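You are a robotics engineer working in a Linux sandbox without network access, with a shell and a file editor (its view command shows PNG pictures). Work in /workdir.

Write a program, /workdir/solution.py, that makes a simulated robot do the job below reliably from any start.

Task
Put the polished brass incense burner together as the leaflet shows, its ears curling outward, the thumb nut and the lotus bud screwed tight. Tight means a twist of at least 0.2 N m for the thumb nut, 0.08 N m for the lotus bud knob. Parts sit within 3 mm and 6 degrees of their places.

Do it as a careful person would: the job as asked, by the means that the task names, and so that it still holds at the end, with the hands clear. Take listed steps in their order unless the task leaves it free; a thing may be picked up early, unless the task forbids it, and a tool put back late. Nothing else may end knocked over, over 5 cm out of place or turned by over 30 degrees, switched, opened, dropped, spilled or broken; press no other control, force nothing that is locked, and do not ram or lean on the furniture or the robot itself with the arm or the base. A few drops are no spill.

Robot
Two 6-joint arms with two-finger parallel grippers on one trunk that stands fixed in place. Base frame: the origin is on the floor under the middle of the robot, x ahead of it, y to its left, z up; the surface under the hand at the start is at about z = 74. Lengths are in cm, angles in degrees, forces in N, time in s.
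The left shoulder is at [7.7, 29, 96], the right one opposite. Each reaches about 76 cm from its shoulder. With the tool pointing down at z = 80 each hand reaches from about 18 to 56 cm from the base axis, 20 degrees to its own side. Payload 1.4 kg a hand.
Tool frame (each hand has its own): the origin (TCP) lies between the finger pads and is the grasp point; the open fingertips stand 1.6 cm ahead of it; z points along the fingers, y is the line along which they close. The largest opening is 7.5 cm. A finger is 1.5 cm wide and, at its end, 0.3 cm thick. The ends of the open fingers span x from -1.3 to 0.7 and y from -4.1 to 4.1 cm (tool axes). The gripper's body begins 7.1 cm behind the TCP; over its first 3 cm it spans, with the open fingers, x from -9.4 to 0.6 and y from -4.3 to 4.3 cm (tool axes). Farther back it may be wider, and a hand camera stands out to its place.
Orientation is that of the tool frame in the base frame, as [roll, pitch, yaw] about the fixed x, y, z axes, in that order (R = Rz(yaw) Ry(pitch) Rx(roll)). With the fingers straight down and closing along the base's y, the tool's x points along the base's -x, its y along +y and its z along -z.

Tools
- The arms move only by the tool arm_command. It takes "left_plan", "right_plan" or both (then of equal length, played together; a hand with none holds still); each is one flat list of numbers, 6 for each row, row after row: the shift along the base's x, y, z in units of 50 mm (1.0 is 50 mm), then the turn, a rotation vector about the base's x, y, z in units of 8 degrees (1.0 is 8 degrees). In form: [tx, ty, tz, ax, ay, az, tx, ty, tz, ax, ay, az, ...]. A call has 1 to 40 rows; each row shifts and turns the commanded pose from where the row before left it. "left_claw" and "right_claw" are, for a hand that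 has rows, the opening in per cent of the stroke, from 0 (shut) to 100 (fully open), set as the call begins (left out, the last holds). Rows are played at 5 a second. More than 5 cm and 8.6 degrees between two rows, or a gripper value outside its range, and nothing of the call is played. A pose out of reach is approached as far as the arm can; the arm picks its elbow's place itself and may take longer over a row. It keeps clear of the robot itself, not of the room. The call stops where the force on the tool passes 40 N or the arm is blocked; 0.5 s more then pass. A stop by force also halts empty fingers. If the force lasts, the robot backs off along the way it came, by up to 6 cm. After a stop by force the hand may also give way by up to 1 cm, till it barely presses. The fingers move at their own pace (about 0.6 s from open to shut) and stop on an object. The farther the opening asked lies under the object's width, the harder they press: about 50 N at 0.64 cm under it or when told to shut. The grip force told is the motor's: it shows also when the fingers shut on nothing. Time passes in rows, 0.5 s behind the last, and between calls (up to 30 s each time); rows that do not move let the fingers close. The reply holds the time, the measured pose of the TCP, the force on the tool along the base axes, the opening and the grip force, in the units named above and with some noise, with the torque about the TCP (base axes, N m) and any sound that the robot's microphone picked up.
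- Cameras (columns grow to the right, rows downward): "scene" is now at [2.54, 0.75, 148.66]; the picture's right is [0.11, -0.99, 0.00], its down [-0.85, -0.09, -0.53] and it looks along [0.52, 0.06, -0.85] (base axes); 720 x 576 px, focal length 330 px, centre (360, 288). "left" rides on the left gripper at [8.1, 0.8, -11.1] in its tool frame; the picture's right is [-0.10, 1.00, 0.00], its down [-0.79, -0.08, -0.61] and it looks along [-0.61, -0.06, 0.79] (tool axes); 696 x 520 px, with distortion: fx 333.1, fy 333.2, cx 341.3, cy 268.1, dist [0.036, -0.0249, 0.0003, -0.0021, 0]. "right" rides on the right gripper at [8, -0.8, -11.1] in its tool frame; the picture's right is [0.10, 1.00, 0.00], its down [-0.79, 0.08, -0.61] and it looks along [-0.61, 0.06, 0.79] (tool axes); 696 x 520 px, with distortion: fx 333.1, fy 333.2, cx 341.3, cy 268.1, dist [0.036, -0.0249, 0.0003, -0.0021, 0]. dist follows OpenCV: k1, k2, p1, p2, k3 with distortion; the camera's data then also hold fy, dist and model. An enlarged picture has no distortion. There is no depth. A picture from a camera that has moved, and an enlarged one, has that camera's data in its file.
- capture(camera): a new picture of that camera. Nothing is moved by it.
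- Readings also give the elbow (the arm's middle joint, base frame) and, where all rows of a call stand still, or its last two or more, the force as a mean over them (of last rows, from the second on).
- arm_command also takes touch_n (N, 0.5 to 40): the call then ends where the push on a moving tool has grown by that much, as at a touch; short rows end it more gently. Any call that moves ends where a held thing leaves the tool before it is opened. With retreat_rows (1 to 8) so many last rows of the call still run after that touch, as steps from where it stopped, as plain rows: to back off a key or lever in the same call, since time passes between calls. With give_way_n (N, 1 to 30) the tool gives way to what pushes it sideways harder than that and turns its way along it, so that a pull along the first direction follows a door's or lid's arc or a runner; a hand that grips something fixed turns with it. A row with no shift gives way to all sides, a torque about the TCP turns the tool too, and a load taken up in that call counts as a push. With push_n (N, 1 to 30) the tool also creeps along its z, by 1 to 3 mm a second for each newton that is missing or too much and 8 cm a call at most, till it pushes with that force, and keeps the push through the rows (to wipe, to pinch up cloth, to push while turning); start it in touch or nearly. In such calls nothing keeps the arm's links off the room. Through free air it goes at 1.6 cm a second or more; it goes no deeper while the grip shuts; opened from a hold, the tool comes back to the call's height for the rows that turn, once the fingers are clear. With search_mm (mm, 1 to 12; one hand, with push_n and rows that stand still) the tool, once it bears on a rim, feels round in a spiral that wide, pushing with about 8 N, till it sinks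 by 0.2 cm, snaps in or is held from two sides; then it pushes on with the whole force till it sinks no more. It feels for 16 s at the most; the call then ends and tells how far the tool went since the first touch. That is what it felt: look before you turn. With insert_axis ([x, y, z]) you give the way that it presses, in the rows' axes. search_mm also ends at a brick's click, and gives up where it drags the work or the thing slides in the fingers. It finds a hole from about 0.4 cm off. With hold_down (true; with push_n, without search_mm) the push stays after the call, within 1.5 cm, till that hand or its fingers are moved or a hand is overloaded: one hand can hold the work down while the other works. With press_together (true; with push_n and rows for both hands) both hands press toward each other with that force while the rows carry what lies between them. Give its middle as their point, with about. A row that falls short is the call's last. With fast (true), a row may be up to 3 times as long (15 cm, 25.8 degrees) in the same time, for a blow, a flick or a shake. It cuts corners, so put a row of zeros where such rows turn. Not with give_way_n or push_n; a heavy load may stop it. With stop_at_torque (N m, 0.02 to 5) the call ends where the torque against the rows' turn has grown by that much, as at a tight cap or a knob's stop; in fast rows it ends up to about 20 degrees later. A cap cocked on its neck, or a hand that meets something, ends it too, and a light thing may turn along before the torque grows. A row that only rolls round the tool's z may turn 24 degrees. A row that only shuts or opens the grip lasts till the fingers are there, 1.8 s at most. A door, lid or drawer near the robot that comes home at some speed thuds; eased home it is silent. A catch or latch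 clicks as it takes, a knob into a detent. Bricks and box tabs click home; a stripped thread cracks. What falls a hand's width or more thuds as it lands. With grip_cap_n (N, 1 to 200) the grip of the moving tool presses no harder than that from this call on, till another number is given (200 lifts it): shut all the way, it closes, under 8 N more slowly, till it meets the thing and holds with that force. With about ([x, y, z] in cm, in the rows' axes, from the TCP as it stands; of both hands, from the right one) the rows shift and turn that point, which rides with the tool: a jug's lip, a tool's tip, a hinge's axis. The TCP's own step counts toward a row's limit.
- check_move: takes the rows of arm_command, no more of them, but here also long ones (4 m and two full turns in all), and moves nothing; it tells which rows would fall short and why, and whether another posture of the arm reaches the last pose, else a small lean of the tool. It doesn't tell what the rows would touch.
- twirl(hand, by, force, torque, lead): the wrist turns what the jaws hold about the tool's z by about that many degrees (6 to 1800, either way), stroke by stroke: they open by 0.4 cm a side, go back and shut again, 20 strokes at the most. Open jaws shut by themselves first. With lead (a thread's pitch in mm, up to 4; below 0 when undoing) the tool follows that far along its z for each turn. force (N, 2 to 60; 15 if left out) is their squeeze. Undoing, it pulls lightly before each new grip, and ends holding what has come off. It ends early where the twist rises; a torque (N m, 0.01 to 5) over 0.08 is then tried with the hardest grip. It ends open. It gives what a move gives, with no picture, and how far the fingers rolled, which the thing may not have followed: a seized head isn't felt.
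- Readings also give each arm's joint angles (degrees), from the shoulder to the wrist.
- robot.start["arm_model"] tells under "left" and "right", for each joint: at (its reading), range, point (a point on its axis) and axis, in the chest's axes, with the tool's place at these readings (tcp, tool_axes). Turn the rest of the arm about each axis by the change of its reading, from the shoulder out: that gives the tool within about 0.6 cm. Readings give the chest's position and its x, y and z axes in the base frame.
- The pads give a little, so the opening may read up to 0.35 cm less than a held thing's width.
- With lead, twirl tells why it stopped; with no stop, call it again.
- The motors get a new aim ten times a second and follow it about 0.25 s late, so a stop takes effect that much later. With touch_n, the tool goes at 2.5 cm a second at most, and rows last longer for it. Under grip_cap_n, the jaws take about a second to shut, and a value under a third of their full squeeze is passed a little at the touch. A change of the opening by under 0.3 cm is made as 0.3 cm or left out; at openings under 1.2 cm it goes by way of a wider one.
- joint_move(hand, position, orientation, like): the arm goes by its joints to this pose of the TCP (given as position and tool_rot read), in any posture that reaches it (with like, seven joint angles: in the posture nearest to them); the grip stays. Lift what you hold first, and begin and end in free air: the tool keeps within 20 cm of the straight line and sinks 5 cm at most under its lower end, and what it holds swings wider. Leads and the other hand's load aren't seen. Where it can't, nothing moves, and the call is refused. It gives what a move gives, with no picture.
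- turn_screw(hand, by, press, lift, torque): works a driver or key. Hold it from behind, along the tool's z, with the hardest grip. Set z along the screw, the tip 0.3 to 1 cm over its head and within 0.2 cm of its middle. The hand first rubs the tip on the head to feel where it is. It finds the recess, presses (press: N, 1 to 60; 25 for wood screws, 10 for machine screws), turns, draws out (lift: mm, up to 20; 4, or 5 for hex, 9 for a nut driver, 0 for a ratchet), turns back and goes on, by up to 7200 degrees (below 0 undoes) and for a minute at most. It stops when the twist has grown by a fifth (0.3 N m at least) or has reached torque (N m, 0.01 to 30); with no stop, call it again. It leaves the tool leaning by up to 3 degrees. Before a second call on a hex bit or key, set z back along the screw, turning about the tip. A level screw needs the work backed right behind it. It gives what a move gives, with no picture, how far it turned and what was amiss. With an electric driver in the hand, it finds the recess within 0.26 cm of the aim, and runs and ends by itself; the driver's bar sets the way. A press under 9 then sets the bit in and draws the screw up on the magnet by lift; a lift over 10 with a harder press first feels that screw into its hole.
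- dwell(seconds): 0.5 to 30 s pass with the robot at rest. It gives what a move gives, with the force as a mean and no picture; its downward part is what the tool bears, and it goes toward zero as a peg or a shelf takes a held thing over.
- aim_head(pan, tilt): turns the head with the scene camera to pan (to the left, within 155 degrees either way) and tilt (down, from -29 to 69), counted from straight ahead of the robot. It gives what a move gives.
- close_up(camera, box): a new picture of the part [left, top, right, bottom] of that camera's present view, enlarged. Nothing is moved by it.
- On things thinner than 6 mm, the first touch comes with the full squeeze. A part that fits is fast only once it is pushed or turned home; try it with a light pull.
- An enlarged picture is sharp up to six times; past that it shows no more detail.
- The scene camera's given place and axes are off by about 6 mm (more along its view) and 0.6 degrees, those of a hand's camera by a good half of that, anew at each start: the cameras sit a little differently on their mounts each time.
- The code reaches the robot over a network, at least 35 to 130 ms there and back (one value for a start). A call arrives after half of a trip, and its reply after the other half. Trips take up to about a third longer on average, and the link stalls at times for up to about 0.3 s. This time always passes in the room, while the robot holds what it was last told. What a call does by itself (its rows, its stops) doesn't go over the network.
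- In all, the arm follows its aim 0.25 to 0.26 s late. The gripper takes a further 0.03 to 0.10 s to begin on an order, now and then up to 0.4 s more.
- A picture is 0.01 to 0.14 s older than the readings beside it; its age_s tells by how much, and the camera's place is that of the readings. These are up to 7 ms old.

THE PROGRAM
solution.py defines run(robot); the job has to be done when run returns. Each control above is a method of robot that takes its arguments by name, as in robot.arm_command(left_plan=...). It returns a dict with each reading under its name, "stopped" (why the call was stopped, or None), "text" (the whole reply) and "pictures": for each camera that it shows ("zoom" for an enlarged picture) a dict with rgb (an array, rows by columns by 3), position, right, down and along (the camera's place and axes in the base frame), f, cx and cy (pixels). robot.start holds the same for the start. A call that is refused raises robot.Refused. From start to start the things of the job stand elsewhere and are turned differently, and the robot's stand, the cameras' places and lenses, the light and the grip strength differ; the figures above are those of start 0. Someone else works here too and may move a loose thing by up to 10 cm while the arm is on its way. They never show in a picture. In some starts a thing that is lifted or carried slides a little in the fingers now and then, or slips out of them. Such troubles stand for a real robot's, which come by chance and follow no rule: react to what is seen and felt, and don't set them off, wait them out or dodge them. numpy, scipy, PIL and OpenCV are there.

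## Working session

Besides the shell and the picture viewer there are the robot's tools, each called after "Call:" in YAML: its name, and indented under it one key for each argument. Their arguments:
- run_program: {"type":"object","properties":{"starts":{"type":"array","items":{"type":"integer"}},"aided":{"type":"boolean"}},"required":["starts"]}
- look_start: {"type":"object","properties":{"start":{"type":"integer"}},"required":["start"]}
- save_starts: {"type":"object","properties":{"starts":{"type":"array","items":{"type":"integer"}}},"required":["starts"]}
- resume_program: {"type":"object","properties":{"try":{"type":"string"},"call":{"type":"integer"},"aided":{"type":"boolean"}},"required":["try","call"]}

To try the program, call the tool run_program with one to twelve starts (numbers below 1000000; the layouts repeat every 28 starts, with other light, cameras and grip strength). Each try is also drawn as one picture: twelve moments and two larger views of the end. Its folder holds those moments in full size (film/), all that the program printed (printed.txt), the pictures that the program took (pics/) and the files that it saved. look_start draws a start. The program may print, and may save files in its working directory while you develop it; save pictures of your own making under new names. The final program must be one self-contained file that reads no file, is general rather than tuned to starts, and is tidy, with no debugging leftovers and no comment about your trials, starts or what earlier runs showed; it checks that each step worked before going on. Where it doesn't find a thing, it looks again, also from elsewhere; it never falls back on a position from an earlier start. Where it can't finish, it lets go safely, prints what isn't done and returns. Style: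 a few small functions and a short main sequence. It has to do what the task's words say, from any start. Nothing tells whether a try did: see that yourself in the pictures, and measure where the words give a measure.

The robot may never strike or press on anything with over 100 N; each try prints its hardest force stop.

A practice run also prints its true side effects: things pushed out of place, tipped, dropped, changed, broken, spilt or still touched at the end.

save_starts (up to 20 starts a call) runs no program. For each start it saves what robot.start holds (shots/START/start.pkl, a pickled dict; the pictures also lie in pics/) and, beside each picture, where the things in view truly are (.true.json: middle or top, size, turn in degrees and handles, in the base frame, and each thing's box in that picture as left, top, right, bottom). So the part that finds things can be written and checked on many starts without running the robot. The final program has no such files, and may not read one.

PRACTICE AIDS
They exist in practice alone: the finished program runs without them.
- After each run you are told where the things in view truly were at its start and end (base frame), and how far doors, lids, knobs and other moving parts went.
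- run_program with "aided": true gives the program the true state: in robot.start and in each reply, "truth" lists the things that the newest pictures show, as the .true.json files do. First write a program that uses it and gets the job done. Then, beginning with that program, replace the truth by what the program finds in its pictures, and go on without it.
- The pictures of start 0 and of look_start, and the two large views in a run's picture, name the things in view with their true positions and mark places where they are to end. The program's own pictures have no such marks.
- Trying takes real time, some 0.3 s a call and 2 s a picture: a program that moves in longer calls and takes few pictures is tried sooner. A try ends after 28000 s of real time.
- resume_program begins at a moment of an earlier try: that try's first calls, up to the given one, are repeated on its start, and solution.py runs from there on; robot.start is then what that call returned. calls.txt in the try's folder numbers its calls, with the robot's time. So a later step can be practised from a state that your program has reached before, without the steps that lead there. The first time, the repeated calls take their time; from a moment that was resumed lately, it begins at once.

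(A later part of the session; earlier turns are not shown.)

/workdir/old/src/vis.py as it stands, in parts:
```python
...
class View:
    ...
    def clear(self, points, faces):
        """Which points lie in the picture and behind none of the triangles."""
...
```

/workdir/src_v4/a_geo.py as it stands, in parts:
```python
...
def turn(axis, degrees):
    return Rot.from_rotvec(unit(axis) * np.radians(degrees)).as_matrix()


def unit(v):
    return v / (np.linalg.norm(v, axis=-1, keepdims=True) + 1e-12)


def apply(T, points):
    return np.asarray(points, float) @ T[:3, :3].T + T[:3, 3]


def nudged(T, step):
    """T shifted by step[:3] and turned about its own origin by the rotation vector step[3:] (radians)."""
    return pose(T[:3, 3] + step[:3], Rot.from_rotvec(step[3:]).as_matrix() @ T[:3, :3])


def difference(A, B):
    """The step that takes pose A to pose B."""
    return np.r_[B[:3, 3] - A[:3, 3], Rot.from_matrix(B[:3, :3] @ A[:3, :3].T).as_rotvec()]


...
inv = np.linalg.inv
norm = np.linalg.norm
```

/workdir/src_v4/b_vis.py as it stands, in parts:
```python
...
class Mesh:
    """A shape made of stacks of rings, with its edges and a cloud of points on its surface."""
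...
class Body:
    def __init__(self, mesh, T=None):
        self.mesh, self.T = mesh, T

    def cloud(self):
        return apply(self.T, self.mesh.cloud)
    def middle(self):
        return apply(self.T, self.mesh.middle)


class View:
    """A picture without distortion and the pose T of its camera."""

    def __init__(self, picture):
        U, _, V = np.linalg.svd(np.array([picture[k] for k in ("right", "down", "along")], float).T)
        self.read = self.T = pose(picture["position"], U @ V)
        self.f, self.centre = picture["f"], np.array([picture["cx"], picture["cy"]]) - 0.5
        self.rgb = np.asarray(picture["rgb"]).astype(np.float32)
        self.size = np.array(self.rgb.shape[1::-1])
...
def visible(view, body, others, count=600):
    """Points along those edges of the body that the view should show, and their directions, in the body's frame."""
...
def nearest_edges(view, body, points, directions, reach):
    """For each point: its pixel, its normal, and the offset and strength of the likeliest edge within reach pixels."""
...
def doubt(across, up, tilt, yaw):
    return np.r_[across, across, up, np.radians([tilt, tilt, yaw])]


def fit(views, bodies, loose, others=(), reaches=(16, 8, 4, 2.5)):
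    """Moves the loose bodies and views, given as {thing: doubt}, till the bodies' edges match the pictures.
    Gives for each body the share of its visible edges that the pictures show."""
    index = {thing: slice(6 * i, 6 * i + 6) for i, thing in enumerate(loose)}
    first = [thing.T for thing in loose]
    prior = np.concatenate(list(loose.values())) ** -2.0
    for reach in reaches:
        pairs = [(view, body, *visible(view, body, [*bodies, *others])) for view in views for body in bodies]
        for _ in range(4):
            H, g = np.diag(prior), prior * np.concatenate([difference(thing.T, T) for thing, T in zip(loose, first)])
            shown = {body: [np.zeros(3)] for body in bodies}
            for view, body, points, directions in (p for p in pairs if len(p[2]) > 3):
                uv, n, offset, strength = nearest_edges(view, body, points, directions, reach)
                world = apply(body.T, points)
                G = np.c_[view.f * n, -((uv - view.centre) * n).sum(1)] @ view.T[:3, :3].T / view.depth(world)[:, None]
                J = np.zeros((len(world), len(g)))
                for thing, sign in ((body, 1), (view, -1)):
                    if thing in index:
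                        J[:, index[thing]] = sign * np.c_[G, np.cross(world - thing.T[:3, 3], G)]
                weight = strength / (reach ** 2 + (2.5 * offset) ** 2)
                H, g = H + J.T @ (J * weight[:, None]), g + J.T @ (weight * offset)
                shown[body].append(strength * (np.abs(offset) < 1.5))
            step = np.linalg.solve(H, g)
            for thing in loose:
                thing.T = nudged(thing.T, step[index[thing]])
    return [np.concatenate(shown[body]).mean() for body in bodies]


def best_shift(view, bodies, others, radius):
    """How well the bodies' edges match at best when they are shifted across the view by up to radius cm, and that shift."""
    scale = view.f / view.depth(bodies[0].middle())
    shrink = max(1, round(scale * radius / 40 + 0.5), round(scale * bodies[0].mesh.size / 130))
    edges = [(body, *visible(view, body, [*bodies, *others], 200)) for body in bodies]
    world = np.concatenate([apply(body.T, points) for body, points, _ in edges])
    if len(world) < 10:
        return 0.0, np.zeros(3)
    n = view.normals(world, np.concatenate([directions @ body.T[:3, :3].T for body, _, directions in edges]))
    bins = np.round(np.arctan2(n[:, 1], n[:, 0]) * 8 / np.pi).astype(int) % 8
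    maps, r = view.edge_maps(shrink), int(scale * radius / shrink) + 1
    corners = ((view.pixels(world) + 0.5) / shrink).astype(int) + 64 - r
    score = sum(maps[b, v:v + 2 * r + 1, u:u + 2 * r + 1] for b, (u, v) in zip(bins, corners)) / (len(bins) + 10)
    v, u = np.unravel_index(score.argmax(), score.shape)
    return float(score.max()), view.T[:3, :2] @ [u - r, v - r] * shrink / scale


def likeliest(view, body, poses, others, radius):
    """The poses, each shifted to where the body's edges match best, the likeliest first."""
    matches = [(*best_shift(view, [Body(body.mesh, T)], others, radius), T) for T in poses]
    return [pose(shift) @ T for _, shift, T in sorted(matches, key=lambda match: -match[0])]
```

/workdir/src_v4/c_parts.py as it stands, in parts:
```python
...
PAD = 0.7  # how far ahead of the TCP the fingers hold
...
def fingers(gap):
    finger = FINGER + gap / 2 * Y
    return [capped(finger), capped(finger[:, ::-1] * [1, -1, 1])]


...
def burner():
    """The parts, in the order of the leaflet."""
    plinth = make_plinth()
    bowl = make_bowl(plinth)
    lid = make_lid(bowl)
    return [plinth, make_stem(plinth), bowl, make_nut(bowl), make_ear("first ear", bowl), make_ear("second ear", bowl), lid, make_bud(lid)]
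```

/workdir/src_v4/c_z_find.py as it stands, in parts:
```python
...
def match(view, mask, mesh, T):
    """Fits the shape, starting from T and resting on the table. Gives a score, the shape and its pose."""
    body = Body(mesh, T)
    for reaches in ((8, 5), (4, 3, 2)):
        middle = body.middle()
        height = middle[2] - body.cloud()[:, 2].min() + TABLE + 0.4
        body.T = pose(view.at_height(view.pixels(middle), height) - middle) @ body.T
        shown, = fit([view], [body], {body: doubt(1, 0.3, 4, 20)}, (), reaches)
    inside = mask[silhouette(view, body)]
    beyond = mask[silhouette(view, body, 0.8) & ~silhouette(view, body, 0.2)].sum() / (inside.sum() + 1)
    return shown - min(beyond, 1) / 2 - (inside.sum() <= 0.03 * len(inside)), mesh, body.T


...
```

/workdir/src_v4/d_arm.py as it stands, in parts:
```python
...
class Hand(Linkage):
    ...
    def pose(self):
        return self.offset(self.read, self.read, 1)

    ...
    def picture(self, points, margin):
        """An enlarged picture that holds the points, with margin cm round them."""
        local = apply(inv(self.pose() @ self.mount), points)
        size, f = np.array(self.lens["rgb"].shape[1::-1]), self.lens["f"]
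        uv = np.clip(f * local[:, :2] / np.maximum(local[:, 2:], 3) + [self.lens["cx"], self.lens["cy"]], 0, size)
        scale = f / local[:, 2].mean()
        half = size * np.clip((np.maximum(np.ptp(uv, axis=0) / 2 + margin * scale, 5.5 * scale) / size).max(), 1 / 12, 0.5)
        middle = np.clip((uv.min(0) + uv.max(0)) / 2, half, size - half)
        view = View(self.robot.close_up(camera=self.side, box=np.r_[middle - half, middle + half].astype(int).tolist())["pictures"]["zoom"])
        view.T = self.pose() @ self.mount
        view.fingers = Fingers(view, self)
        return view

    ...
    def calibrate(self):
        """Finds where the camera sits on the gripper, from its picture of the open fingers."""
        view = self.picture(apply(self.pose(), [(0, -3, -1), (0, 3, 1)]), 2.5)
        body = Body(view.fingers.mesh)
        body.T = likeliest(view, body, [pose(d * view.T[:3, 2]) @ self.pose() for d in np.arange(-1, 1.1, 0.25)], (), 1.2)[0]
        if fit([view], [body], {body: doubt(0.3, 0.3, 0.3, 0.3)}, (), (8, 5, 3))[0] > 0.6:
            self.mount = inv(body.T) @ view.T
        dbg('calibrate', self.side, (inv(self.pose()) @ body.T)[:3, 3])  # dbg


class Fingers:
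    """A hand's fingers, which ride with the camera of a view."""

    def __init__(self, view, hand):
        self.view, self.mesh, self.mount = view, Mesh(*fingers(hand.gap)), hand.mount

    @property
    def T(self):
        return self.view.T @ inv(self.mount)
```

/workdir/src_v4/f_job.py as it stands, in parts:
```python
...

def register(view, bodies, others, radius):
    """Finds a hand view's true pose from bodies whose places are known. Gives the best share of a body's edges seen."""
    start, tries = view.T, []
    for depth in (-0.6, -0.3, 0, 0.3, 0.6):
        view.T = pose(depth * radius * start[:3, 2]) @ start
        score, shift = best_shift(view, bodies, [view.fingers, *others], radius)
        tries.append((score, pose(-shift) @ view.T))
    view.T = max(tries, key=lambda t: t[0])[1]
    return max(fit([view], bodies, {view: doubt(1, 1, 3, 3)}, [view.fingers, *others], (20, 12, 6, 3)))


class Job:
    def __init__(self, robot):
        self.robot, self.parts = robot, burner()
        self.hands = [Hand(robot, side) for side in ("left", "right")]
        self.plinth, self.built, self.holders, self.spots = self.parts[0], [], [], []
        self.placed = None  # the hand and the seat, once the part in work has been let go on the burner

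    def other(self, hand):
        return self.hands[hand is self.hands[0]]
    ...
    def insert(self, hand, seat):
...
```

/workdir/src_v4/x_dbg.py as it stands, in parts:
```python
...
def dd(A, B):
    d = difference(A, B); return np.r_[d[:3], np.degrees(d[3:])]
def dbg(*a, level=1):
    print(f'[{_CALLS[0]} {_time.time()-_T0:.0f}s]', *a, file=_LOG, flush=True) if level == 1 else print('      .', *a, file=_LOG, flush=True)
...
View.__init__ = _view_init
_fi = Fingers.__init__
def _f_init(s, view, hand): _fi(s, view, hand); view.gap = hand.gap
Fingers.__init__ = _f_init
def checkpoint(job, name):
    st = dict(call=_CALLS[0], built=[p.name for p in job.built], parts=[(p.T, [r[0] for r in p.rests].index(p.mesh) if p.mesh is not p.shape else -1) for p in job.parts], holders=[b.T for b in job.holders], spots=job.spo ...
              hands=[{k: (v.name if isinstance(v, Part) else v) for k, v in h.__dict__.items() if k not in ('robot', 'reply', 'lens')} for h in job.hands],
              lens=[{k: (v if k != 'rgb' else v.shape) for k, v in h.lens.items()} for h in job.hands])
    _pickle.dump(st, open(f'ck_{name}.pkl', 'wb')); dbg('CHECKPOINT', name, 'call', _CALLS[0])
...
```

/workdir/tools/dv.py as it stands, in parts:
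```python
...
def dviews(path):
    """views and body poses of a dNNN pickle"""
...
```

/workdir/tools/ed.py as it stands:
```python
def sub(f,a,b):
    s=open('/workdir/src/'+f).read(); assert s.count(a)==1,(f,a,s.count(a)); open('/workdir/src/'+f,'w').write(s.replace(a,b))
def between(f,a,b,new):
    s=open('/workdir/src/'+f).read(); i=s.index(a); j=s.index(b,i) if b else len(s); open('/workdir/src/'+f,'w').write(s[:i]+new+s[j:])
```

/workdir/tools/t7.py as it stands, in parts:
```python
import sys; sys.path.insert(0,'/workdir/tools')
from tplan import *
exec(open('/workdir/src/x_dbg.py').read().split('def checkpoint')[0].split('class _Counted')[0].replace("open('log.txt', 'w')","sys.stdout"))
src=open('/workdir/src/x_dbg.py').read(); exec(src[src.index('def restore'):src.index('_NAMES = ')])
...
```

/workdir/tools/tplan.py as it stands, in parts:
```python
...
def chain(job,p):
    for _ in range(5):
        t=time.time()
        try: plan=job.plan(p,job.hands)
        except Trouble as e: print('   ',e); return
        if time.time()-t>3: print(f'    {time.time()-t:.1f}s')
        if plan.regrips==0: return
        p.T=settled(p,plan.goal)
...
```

```bash
cd /workdir; export OMP_NUM_THREADS=1; cat > /tmp/e1.py <<'EOF'
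import sys; sys.path.insert(0,'/workdir/tools')
from ed import *
between('b_vis.py','def fit(views','def best_shift','''class Match:
    """From how many edge points the pictures (rows) show of the bodies (columns), and how many they should."""

    def __init__(self, shown, expected):
        self.share, self.support = shown.sum() / (expected.sum() + 3), (shown - 0.4 * expected).sum()
        self.of_views, self.of_bodies = (shown.sum(axis) / (expected.sum(axis) + 3) for axis in (1, 0))


def fit(views, bodies, loose, others=(), reaches=(16, 8, 4, 2.5)):
    """Moves the loose bodies and views, given as {thing: doubt}, till the bodies' edges match the pictures."""
    index = {thing: slice(6 * i, 6 * i + 6) for i, thing in enumerate(loose)}
    first = [thing.T for thing in loose]
    prior = np.concatenate(list(loose.values())) ** -2.0
    for reach in reaches:
        pairs = [(view, body, *visible(view, body, [*bodies, *others])) for view in views for body in bodies]
        for _ in range(4):
            H, g = np.diag(prior), prior * np.concatenate([difference(thing.T, T) for thing, T in zip(loose, first)])
            counts = np.zeros((2, len(pairs)))
            for k, (view, body, points, directions) in enumerate(pairs):
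                if len(points) < 4:
                    continue
                uv, n, offset, strength = nearest_edges(view, body, points, directions, reach)
                world = apply(body.T, points)
                G = np.c_[view.f * n, -((uv - view.centre) * n).sum(1)] @ view.T[:3, :3].T / view.depth(world)[:, None]
                J = np.zeros((len(world), len(g)))
                for thing, sign in ((body, 1), (view, -1)):
                    if thing in index:
                        J[:, index[thing]] = sign * np.c_[G, np.cross(world - thing.T[:3, 3], G)]
                weight = strength / (reach ** 2 + (2.5 * offset) ** 2)
                H, g = H + J.T @ (J * weight[:, None]), g + J.T @ (weight * offset)
                counts[:, k] = strength[np.abs(offset) < 1.5].sum(), len(points)
            step = np.linalg.solve(H, g)
            for thing in loose:
                thing.T = nudged(thing.T, step[index[thing]])
    return Match(*counts.reshape(2, len(views), len(bodies)))


def best_fit(view, bodies, thing, guesses, leeway, others, reaches):
    """Fits the view or one of the bodies from one guess after the other, till one matches clearly, and keeps the best."""
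    tries = []
    for thing.T in guesses:
        tries.append((fit([view], bodies, {thing: leeway}, others, reaches), thing.T))
        if tries[-1][0].share > 0.76:
            break
    match, thing.T = max(tries, key=lambda t: t[0].support + 10 * (t is tries[0]))
    dbg('   guesses', np.round([t[0].share for t in tries], 2), np.round([t[0].support for t in tries]), level=2)  # dbg
    return match


''')
sub('c_z_find.py',"shown, = fit([view], [body], {body: doubt(1, 0.3, 4, 20)}, (), reaches)","shown = fit([view], [body], {body: doubt(1, 0.3, 4, 20)}, (), reaches).share")
sub('d_arm.py',"(), (8, 5, 3))[0] > 0.6","(), (8, 5, 3)).share > 0.6")
sub('d_arm.py',"view.fingers = Fingers(view, self)","view.fingers = Rider(view, Mesh(*fingers(self.gap)), self.pose())\n        view.gap = self.gap  # dbg")
between('d_arm.py','\n\nclass Fingers:',None,'')
open('/workdir/src/d_b_sight.py','w').write('''

# Seeing from the hands

class Rider:
    """A shape that rides with the camera of a view: the fingers, or what they hold."""

    def __init__(self, view, mesh, T):
        self.view, self.mesh, self.offset = view, mesh, inv(view.T) @ T

    @property
    def T(self):
        return self.view.T @ self.offset


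def register(view, bodies, others, radius, hints=()):
    """Finds a hand view's true pose from bodies whose places are known."""
    start, others = view.T, [view.fingers, *others]

    def guesses():
        yield from (start, *hints)
        shifted = []
        for depth in (-0.6, -0.3, 0, 0.3, 0.6):
            view.T = pose(depth * radius * start[:3, 2]) @ start
            score, shift = best_shift(view, bodies, others, radius)
            shifted.append((score, pose(-shift) @ view.T))
        yield from [T for _, T in sorted(shifted, key=lambda s: -s[0])[:3]]

    return best_fit(view, bodies, view, guesses(), doubt(1, 1, 3, 3), others, (20, 12, 6, 3))


def see_held(view, part):
    """Finds how the part lies in the fingers, which it may have slid or swung in."""
    pads = view.fingers.T @ pose(PAD * Z)
    swings = [pads @ pose(rotation=turn(Y, angle)) @ inv(pads) @ part.T for angle in (0, -6, 6, -14, 14)]
    guesses = [part.T, *likeliest(view, part, swings, [view.fingers], 1)[:2]]
    best_fit(view, [part], part, guesses, doubt(0.3, 0.3, 4, 4), [view.fingers], (14, 8, 4))


def locate(own, side, part, burner, held, radius):
    """Finds the true poses of a part at the burner and of the views of both hands. The burner's first body stays where it is."""
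    if held:
        see_held(own, part)
    load = Rider(own, part.mesh, part.T) if held else part
    register(side, burner, [own.fingers, load], max(radius, 2.5))
    _, shift = best_shift(side, [part], [own.fingers, *burner], radius)
    register(own, burner, [load], radius, [pose(shift) @ own.T] * held)
    part.T = load.T
    loose = {own: doubt(1, 1, 3, 3), side: doubt(1, 1, 3, 3), part: doubt(0.3, 0.3, 3, 3)}
    loose.update({body: doubt(0.1, 0.1, 0.5, 2) for body in burner[1:]})
    return fit([own, side], [part, *burner], loose, [own.fingers, side.fingers], (14, 8, 4, 2.5))
''')
between('f_job.py','def register(','class Job','')
between('x_dbg.py','_fi = Fingers','def checkpoint','')
EOF
python3 /tmp/e1.py; cat > tools/tobs.py <<'EOF'
"""tobs.py PATTERN STEP: locate() from perturbed priors on recorded observations"""
import sys; sys.path.insert(0,'/workdir/tools')
from dv import *
LOG=[]; builtins.dbg=lambda *a,level=1: LOG.append(a[1:])
by={p.name:p for p in burner()}; rng=np.random.default_rng(int(sys.argv[3]) if len(sys.argv)>3 else 0)
files=[f for pat in sys.argv[1].split(',') for f in sorted(glob.glob(f'/workdir/runs/{pat}*observe*.pkl'))][::int(sys.argv[2])]
for f in files:
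    (own,side),_=dviews(f[:-4]); bodies=pickle.load(open(f,'rb'))['bodies']
    part=by[bodies[0][0]]; truth=part.T=bodies[0][1]; part.mesh=part.shape; fixed=[Body(by[n].shape,T) for n,T in bodies[1:]]
    held=abs(own.gap-part.width)<0.45
    for v in (own,side): v.fingers=Rider(v,v.fingers.mesh,v.fingers.T)
    first=own.f<333*2.3; s=(1.0,2.0) if first else (0.25,0.6); radius=4 if first else 1.2
    for v in (own,side):
        F=v.fingers.T; D=nudged(F,np.r_[rng.normal(0,s[0],3),np.radians(rng.normal(0,s[1],3))])@inv(F); v.T=D@v.T
        if v is own and held: part.T=nudged(D@part.T,np.r_[rng.normal(0,s[0]/6,3),np.radians(rng.normal(0,s[1],3))])
    LOG.clear(); t=time.time(); m=locate(own,side,part,fixed,held,radius); d=dd(truth,part.T)
    bad=norm(d[:3])>0.2 or norm(d[3:5])>2.5
    print('BAD' if bad else '   ',f[14:-4].replace('observe_',''),int(held),radius,f'{time.time()-t:.1f}s',d[:5].round(2),m.of_views,m.of_bodies[:2],[a[0].tolist() for a in LOG],flush=True)
EOF
(python3 tools/tobs.py 024_start2/,024_start0/,024_start6/ 3 > /tmp/o1.txt 2>&1 &  python3 tools/tobs.py 024_start3/,024_start10/ 3 > /tmp/o2.txt 2>&1; wait); cat /tmp/o1.txt /tmp/o2.txt | cut -c1-210
```

```text
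    024_start2/d007_stem 1 4 1.1s [ 0.   -0.    0.    0.01  0.  ] [0.94 0.88] [0.88 0.92] [[0.92], [0.27, 0.92], [0.97]]
    024_start2/d010_stem 1 4 2.0s [-0.   -0.   -0.   -0.01 -0.  ] [0.89 0.76] [0.84 0.81] [[0.88], [0.21, 0.66, 0.54, 0.66], [0.45, 0.56, 0.88]]
    024_start2/d015_bowl 1 4 1.5s [-0.   -0.02 -0.01  0.26  0.03] [0.83 0.8 ] [0.8  0.83] [[0.87], [0.43, 0.85], [0.74, 0.7, 0.7, 0.73, 0.73]]
BAD 024_start2/d029_thumb_nut 1 4 2.2s [-0.35  0.38 -1.7  -2.25 -1.58] [0.88 0.76] [0.86 0.8 ] [[0.81], [0.27, 0.76], [0.28, 0.17, 0.83]]
    024_start2/d036_thumb_nut 1 4 3.4s [-0.    0.   -0.    0.09  0.08] [0.77 0.82] [0.85 0.81] [[0.85], [0.16, 0.79], [0.23, 0.22, 0.69, 0.32, 0.69]]
    024_start2/d039_thumb_nut 1 4 2.6s [-0.01  0.    0.03  0.48  0.08] [0.78 0.82] [0.76 0.78] [[0.83], [0.27, 0.83], [0.22, 0.18, 0.36, 0.78]]
    024_start2/d042_thumb_nut 0 4 2.0s [ 0.    0.02 -0.01  0.28 -0.04] [0.8  0.84] [0.81 0.8 ] [[0.28, 0.84], [0.17, 0.8]]
    024_start2/d047_first_ear 1 4 3.0s [-0.01 -0.03  0.   -0.25  0.03] [0.74 0.76] [0.69 0.7 ] [[0.55, 0.55, 0.61], [0.23, 0.75, 0.75, 0.76], [0.29, 0.78]]
    024_start2/d052_second_ear 1 4 3.3s [-0.01  0.    0.01  0.01  0.02] [0.8  0.83] [0.81 0.79] [[0.77], [0.31, 0.81], [0.26, 0.26, 0.67, 0.81]]
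    024_start2/d057_lid 1 4 3.8s [ 0.01 -0.01 -0.01 -0.02  0.03] [0.85 0.74] [0.74 0.8 ] [[0.91], [0.45, 0.78], [0.29, 0.36, 0.79]]
    024_start2/d060_lid 0 4 4.8s [-0.01  0.   -0.01  0.05 -0.13] [0.77 0.76] [0.82 0.58] [[0.22, 0.75, 0.75, 0.75], [0.26, 0.66, 0.69, 0.3]]
    024_start2/d071_lotus_bud 1 4 5.9s [ 0.04 -0.04  0.02  0.15  0.32] [0.75 0.7 ] [0.74 0.87] [[0.67, 0.78], [0.71, 0.7, 0.71, 0.71], [0.21, 0.11, 0.35, 0.74, 0.74]]
    024_start2/d074_lotus_bud 1 1.2 4.2s [ 0.   -0.01  0.   -0.07 -0.05] [0.82 0.72] [0.68 0.88] [[0.66, 0.66, 0.63], [0.3, 0.7, 0.7, 0.7], [0.87]]
BAD 024_start0/d007_stem 1 4 0.7s [ 0.09 -0.35  0.14  1.31  0.26] [0.91 0.88] [0.91 0.88] [[0.92], [0.23, 0.78], [0.64, 0.63, 0.95]]
BAD 024_start0/d010_stem 1 4 0.8s [ 0.03 -0.1   0.12  0.    2.62] [0.77 0.67] [0.61 0.78] [[0.77], [0.42, 0.81], [0.19, 0.56, 0.59, 0.4, 0.48]]
BAD 024_start0/d015_bowl 1 4 1.4s [-0.04  0.79  0.19 -4.5   0.22] [0.88 0.67] [0.62 0.85] [[0.49, 0.92], [0.12, 0.84], [0.61, 0.42, 0.8]]
    024_start0/d020_thumb_nut 1 4 1.3s [-0.   -0.   -0.01  0.03 -0.07] [0.87 0.81] [0.82 0.81] [[0.78], [0.81], [0.88]]
    024_start0/d023_thumb_nut 1 4 1.7s [-0.   -0.   -0.01  0.04  0.07] [0.85 0.78] [0.83 0.78] [[0.29, 0.81], [0.77], [0.19, 0.57, 0.84]]
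    024_start0/d026_thumb_nut 0 4 1.9s [-0.    0.   -0.01  0.01 -0.04] [0.85 0.77] [0.87 0.75] [[0.75, 0.74, 0.74, 0.76], [0.21, 0.86]]
    024_start0/d031_first_ear 1 4 4.9s [-0.01 -0.    0.01  0.07 -0.11] [0.78 0.84] [0.84 0.82] [[0.81], [0.39, 0.83], [0.36, 0.75, 0.75, 0.75, 0.3]]
    024_start0/d034_first_ear 0 4 3.3s [ 0.03  0.02 -0.05  0.33  0.78] [0.53 0.79] [0.22 0.82] [[0.27, 0.83], [0.3, 0.78]]
    024_start6/d012_stem 1 4 3.0s [ 0.   -0.01  0.01  0.11 -0.01] [0.73 0.76] [0.77 0.73] [[0.76, 0.77], [0.75, 0.75, 0.74, 0.73], [0.52, 0.69, 0.69, 0.71, 0.75]]
    024_start6/d017_bowl 1 4 2.9s [ 0.04 -0.1   0.05  0.27 -0.04] [0.82 0.79] [0.78 0.85] [[0.35, 0.49, 0.82], [0.27, 0.83], [0.3, 0.43, 0.82]]
    024_start6/d020_bowl 1 4 3.0s [ 0.01  0.09  0.02 -0.88 -0.02] [0.74 0.6 ] [0.57 0.78] [[0.82], [0.26, 0.78], [0.53, 0.69, 0.68, 0.4, 0.68]]
    024_start6/d028_thumb_nut 1 4 5.9s [ 0.01  0.   -0.    0.02  0.07] [0.82 0.77] [0.84 0.8 ] [[0.84], [0.2, 0.74, 0.74, 0.74], [0.66, 0.7, 0.69, 0.42, 0.77]]
    024_start6/d031_thumb_nut 1 4 5.9s [ 0.    0.   -0.    0.15 -0.03] [0.83 0.71] [0.8  0.72] [[0.82], [0.4, 0.71, 0.71, 0.71], [0.15, 0.22, 0.73, 0.32, 0.79]]
    024_start6/d034_thumb_nut 0 4 4.0s [ 0.    0.   -0.02  0.04 -0.14] [0.8  0.71] [0.78 0.71] [[0.69, 0.69, 0.69, 0.69], [0.2, 0.81]]
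    024_start3/d007_stem 1 4 1.5s [-0.   -0.02  0.    0.05 -0.02] [0.86 0.87] [0.9  0.84] [[0.79], [0.27, 0.87], [0.73, 0.68, 0.82]]
    024_start3/d010_stem 0 4 0.6s [-0.01 -0.   -0.01 -0.21  0.  ] [0.73 0.72] [0.72 0.74] [[0.3, 0.76], [0.31, 0.76]]
    024_start3/d016_bowl 1 4 1.3s [ 0.14  0.01  0.02 -0.19  1.41] [0.78 0.67] [0.62 0.8 ] [[0.69, 0.85], [0.66, 0.74, 0.73, 0.74], [0.58, 0.8]]
    024_start3/d021_thumb_nut 1 4 2.0s [-0.   -0.    0.   -0.11  0.  ] [0.86 0.81] [0.85 0.84] [[0.83], [0.21, 0.8], [0.21, 0.3, 0.85]]
    024_start3/d024_thumb_nut 1 4 2.4s [-0.   -0.   -0.    0.06 -0.06] [0.8  0.74] [0.77 0.76] [[0.73, 0.75, 0.73], [0.39, 0.73, 0.73, 0.73], [0.23, 0.14, 0.82]]
    024_start3/d027_thumb_nut 0 4 1.7s [-0.    0.02 -0.01  0.29 -0.06] [0.85 0.76] [0.82 0.75] [[0.76, 0.76, 0.76], [0.2, 0.85]]
    024_start3/d032_first_ear 1 4 2.4s [ 0.02 -0.    0.   -0.03 -0.11] [0.7 0.8] [0.65 0.79] [[0.63, 0.62, 0.63], [0.28, 0.81], [0.26, 0.68, 0.52, 0.7, 0.68]]
    024_start3/d037_second_ear 1 4 2.2s [ 0.01  0.01 -0.01 -0.03 -0.01] [0.8  0.76] [0.8  0.69] [[0.78], [0.76, 0.75, 0.77], [0.31, 0.8]]
BAD 024_start3/d045_lid 1 4 3.6s [-0.37  1.97  0.46  2.25  2.49] [0.58 0.68] [0.55 0.67] [[0.86], [0.23, 0.82], [0.31, 0.28, 0.19, 0.17, 0.18]]
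BAD 024_start3/d055_lid 1 4 4.6s [-0.04  0.06  0.02 -2.4  -1.12] [0.72 0.76] [0.76 0.63] [[0.8], [0.22, 0.75, 0.74, 0.74], [0.52, 0.2, 0.43, 0.37, 0.24]]
    024_start3/d063_lotus_bud 1 4 4.0s [-0.01  0.01  0.04 -0.01 -0.03] [0.82 0.79] [0.76 0.86] [[0.78], [0.3, 0.79], [0.15, 0.18, 0.86]]
    024_start3/d066_lotus_bud 1 1.2 2.5s [-0.01  0.   -0.01 -0.12 -0.15] [0.77 0.8 ] [0.58 0.89] [[0.61, 0.61, 0.49], [0.8], [0.82]]
    024_start3/d069_lotus_bud 0 1.2 3.2s [-0.    0.   -0.02 -0.09 -0.13] [0.84 0.79] [0.78 0.89] [[0.8], [0.35, 0.85]]
    024_start10/d009_stem 1 4 0.9s [-0.03  0.15 -0.02 -0.01  0.18] [0.85 0.82] [0.86 0.81] [[0.91], [0.09, 0.72, 0.71, 0.67], [0.83]]
BAD 024_start10/d014_bowl 1 4 1.0s [-0.6   0.08 -0.01 -0.17 -2.88] [0.86 0.76] [0.68 0.91] [[0.89], [0.89], [0.69, 0.48, 0.81]]
BAD 024_start10/d017_bowl 0 4 0.9s [-0.04 -0.37  0.15 -0.27  0.2 ] [0.62 0.78] [0.64 0.77] [[0.8], [0.28, 0.75, 0.84]]
    024_start10/d023_thumb_nut 1 4 2.2s [ 0.01  0.01 -0.01  0.23 -0.1 ] [0.83 0.74] [0.77 0.77] [[0.25, 0.81], [0.19, 0.78], [0.67, 0.36, 0.79]]
    024_start10/d026_thumb_nut 1 4 4.0s [-0.    0.   -0.01 -0.01 -0.  ] [0.8  0.78] [0.79 0.77] [[0.78], [0.24, 0.79], [0.19, 0.19, 0.82]]
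    024_start10/d029_thumb_nut 0 4 3.0s [0.   0.02 0.   0.09 0.48] [0.64 0.82] [0.81 0.68] [[0.8], [0.22, 0.3, 0.4, 0.38]]
    024_start10/d032_thumb_nut 0 4 2.5s [-0.01  0.   -0.01 -0.03  0.08] [0.81 0.8 ] [0.73 0.82] [[0.8], [0.21, 0.83]]
    024_start10/d037_first_ear 1 4 3.4s [-0.   -0.01 -0.   -0.07  0.05] [0.7  0.78] [0.7  0.72] [[0.59, 0.64, 0.47], [0.17, 0.78], [0.28, 0.73, 0.73, 0.72, 0.73]]
    024_start10/d042_second_ear 1 4 1.4s [ 0.01 -0.   -0.   -0.03 -0.03] [0.77 0.8 ] [0.75 0.8 ] [[0.74, 0.52, 0.61], [0.8], [0.29, 0.85]]
    024_start10/d047_lid 1 4 4.1s [ 0.   -0.01  0.01 -0.34  0.04] [0.82 0.84] [0.84 0.85] [[0.85], [0.4, 0.75, 0.76], [0.23, 0.23, 0.57, 0.29, 0.16]]
    024_start10/d050_lid 0 4 4.5s [ 0.   -0.01 -0.01 -0.13 -0.06] [0.74 0.74] [0.77 0.65] [[0.71, 0.71, 0.72, 0.71], [0.72, 0.73, 0.39, 0.34]]
    024_start10/d058_lotus_bud 1 4 4.2s [ 0.02 -0.   -0.    0.15 -0.59] [0.81 0.78] [0.72 0.85] [[0.45, 0.67, 0.66], [0.24, 0.77], [0.28, 0.3, 0.82]]
    024_start10/d061_lotus_bud 1 1.2 4.1s [-0.05 -0.02 -0.   -1.21  1.03] [0.83 0.75] [0.63 0.84] [[0.63, 0.63, 0.64], [0.75, 0.75, 0.75, 0.75], [0.86]]
    024_start10/d070_lotus_bud 1 4 6.0s [-0.01  0.01 -0.01 -0.03 -0.09] [0.7  0.73] [0.84 0.8 ] [[0.85], [0.25, 0.73, 0.72, 0.72], [0.21, 0.37, 0.64, 0.36, 0.68]]
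    024_start10/d073_lotus_bud 1 4 5.2s [-0.01  0.   -0.01 -0.03  0.05] [0.79 0.76] [0.77 0.8 ] [[0.65, 0.73, 0.61], [0.27, 0.74, 0.74, 0.74], [0.21, 0.22, 0.79]]
    024_start10/d076_lotus_bud 0 1.2 6.0s [-0.08 -0.   -0.02 -0.25  2.09] [0.74 0.74] [0.62 0.8 ] [[0.46, 0.75, 0.75, 0.75], [0.75, 0.75, 0.75, 0.75]]
```

```bash
cd /workdir; export OMP_NUM_THREADS=1; cat > /tmp/e1.py <<'EOF'
import sys; sys.path.insert(0,'/workdir/tools')
from ed import *
sub('b_vis.py','''        self.mesh, self.T = mesh, T

    def cloud''','''        self.mesh, self.T, self.mover = mesh, T, self

    def cloud''')
sub('b_vis.py','''class View:''','''class Rider:
    """A shape that rides with the camera of a view: the fingers, or what they hold."""

    def __init__(self, view, mesh, T):
        self.mover, self.mesh, self.offset = view, mesh, inv(view.T) @ T

    @property
    def T(self):
        return self.mover.T @ self.offset


class View:''')
sub('b_vis.py','''        pairs = [(view, body, *visible(view, body, [*bodies, *others])) for view in views for body in bodies]
''','''        pairs = [(i, j, view, body, *visible(view, body, [*bodies, *others])) for i, view in enumerate(views)
                 for j, body in enumerate(bodies) if {view, body.mover} & index.keys() and body.mover is not view]
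''')
sub('b_vis.py','''            counts = np.zeros((2, len(pairs)))
            for k, (view, body, points, directions) in enumerate(pairs):
                if len(points) < 4:
                    continue
''','''            counts = np.zeros((2, len(views), len(bodies)))
            for i, j, view, body, points, directions in (pair for pair in pairs if len(pair[-1]) > 3):
''')
sub('b_vis.py','((body, 1), (view, -1))','((body.mover, 1), (view, -1))')
sub('b_vis.py','counts[:, k] =','counts[:, i, j] =')
sub('b_vis.py','Match(*counts.reshape(2, len(views), len(bodies)))','Match(*counts)')
sub('b_vis.py','def best_fit(view, bodies','def best_fit(views, bodies')
sub('b_vis.py','Fits the view or one','Fits one of the views or')
sub('b_vis.py','of the bodies from one guess','bodies from one guess')
sub('b_vis.py','(fit([view], bodies, {thing','(fit(views, bodies, {thing')
sub('b_vis.py','if tries[-1][0].share > 0.76:','if tries[-1][0].of_views.min() > 0.72:')
sub('b_vis.py','np.round([t[0].share for t in tries], 2)','np.round([t[0].of_views.min() for t in tries], 2)')
open('/workdir/src/d_b_sight.py','w').write('''

# Seeing from the hands

LEEWAY = doubt(1, 1, 3, 3)  # of a hand view's pose


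def shifted(view, bodies, others, starts, radius):
    """The view's poses, each shifted to where the bodies' edges match best, the likeliest first."""
    tries = []
    for view.T in starts:
        score, shift = best_shift(view, bodies, others, radius)
        tries.append((score, pose(-shift) @ view.T))
    return [T for _, T in sorted(tries, key=lambda t: -t[0])]


def register(view, bodies, others, radius, side=None, load=None):
    """Finds a hand view's true pose from bodies whose places are known, and from its hand's load as a side view shows it."""
    start, others, steps = view.T, [view.fingers, *others], np.linspace(-0.6, 0.6, 9) * radius
    carried = [Body(load.mesh, load.T)] if load else []

    def guesses():
        yield start
        if load:
            ray, (_, shift) = unit(carried[0].middle() - side.T[:3, 3]), best_shift(side, carried, bodies, radius)
            yield from shifted(view, bodies, [load, *others], [pose(shift + d * ray) @ start for d in steps], 0.1 * radius)[:2]
        yield from shifted(view, bodies, [load] * len(carried) + others, [pose(d * start[:3, 2]) @ start for d in steps[::2]], radius)[:3]

    best_fit(*(([view, side], [load, *bodies]) if load else ([view], bodies)), view, guesses(), LEEWAY, others, (20, 12, 6, 3))


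def see_held(view, part):
    """Finds how the part lies in the fingers, which it may have slid or swung in."""
    pads = view.fingers.T @ pose(PAD * Z)
    swings = [pads @ pose(rotation=turn(Y, angle)) @ inv(pads) @ part.T for angle in (0, -6, 6, -14, 14)]
    guesses = [part.T, *likeliest(view, part, swings, [view.fingers], 1)[:2]]
    best_fit([view], [part], part, guesses, doubt(0.3, 0.3, 4, 4), [view.fingers], (14, 8, 4))
    return Rider(view, part.mesh, part.T)


def locate(own, side, part, burner, held, radius):
    """Finds the true poses of a part at the burner and of the views of both hands. The burner's first body stays where it is."""
    register(side, burner, [own.fingers, part], max(radius, 2.5))
    if held:
        load = see_held(own, part)
        register(own, burner, [], radius, side, load)
        part.T = load.T
    else:
        register(own, [*burner, part], [], radius)
    loose = {own: LEEWAY, side: LEEWAY, part: doubt(0.3, 0.3, 3, 3), **{body: doubt(0.1, 0.1, 0.5, 2) for body in burner[1:]}}
    return fit([own, side], [part, *burner], loose, [own.fingers, side.fingers], (14, 8, 4, 2.5))
''')
EOF
python3 /tmp/e1.py; sed -i 's/first=own.f<333\*2.3/first=rng.random()<0.6/' tools/tobs.py
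(python3 tools/tobs.py 024_start2/,024_start0/,024_start6/ 2 > /tmp/o1.txt 2>&1 &  python3 tools/tobs.py 024_start3/,024_start10/ 2 > /tmp/o2.txt 2>&1; wait); cat /tmp/o1.txt /tmp/o2.txt | wc -l;  cat /tmp/o1.txt /tmp/o2.txt | grep -v '^    024' | cut -c1-220; cat /tmp/o1.txt /tmp/o2.txt | grep -o ' [0-9.]*s ' | tr -d 's' | awk '{s+=$1} END {print s/NR}'
```

```text
83
BAD 024_start2/d007_stem 1 1.2 0.9s [ 0.08 -0.32  0.13  1.2   0.32] [0.95 0.9 ] [0.91 0.93] [[0.92], [0.93], [0.87]]
BAD 024_start6/d011_stem 1 1.2 1.1s [ 0.04 -0.27  0.08  0.52 -0.21] [0.88 0.85] [0.89 0.85] [[0.83], [0.91], [0.7, 0.81]]
BAD 024_start6/d028_thumb_nut 1 4 3.0s [-0.04  0.01  0.23  0.03 -0.43] [0.68 0.74] [0.7  0.66] [[0.32, 0.75], [0.83], [0.11, 0.0, 0.15, 0.13, 0.24, 0.3]]
BAD 024_start3/d016_bowl 1 1.2 4.1s [ 0.2  -0.05 -0.05  0.11  2.09] [0.79 0.76] [0.75 0.82] [[0.82], [0.85], [0.56, 0.59, 0.59, 0.59, 0.28, 0.59]]
BAD 024_start3/d045_lid 1 4 4.4s [-0.14  0.53  2.33 -0.98  1.48] [0.78 0.83] [0.86 0.82] [[0.22, 0.81], [0.86], [0.29, 0.52, 0.64, 0.51, 0.3, 0.33]]
BAD 024_start10/d060_lotus_bud 1 4 6.1s [ 0.19 -0.03  0.43  1.18  0.77] [0.77 0.76] [0.44 0.83] [[0.24, 0.76], [0.57, 0.55, 0.54], [0.21, 0.08, 0.12, 0.33, 0.3, 0.27]]
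BAD 024_start10/d062_lotus_bud 1 4 8.5s [-0.04 -0.07 -0.27 -2.13 -0.89] [0.81 0.74] [0.5  0.87] [[0.22, 0.74], [0.28, 0.65, 0.61], [0.19, 0.09, 0.11, 0.33, 0.23, 0.43]]
3.30723
```

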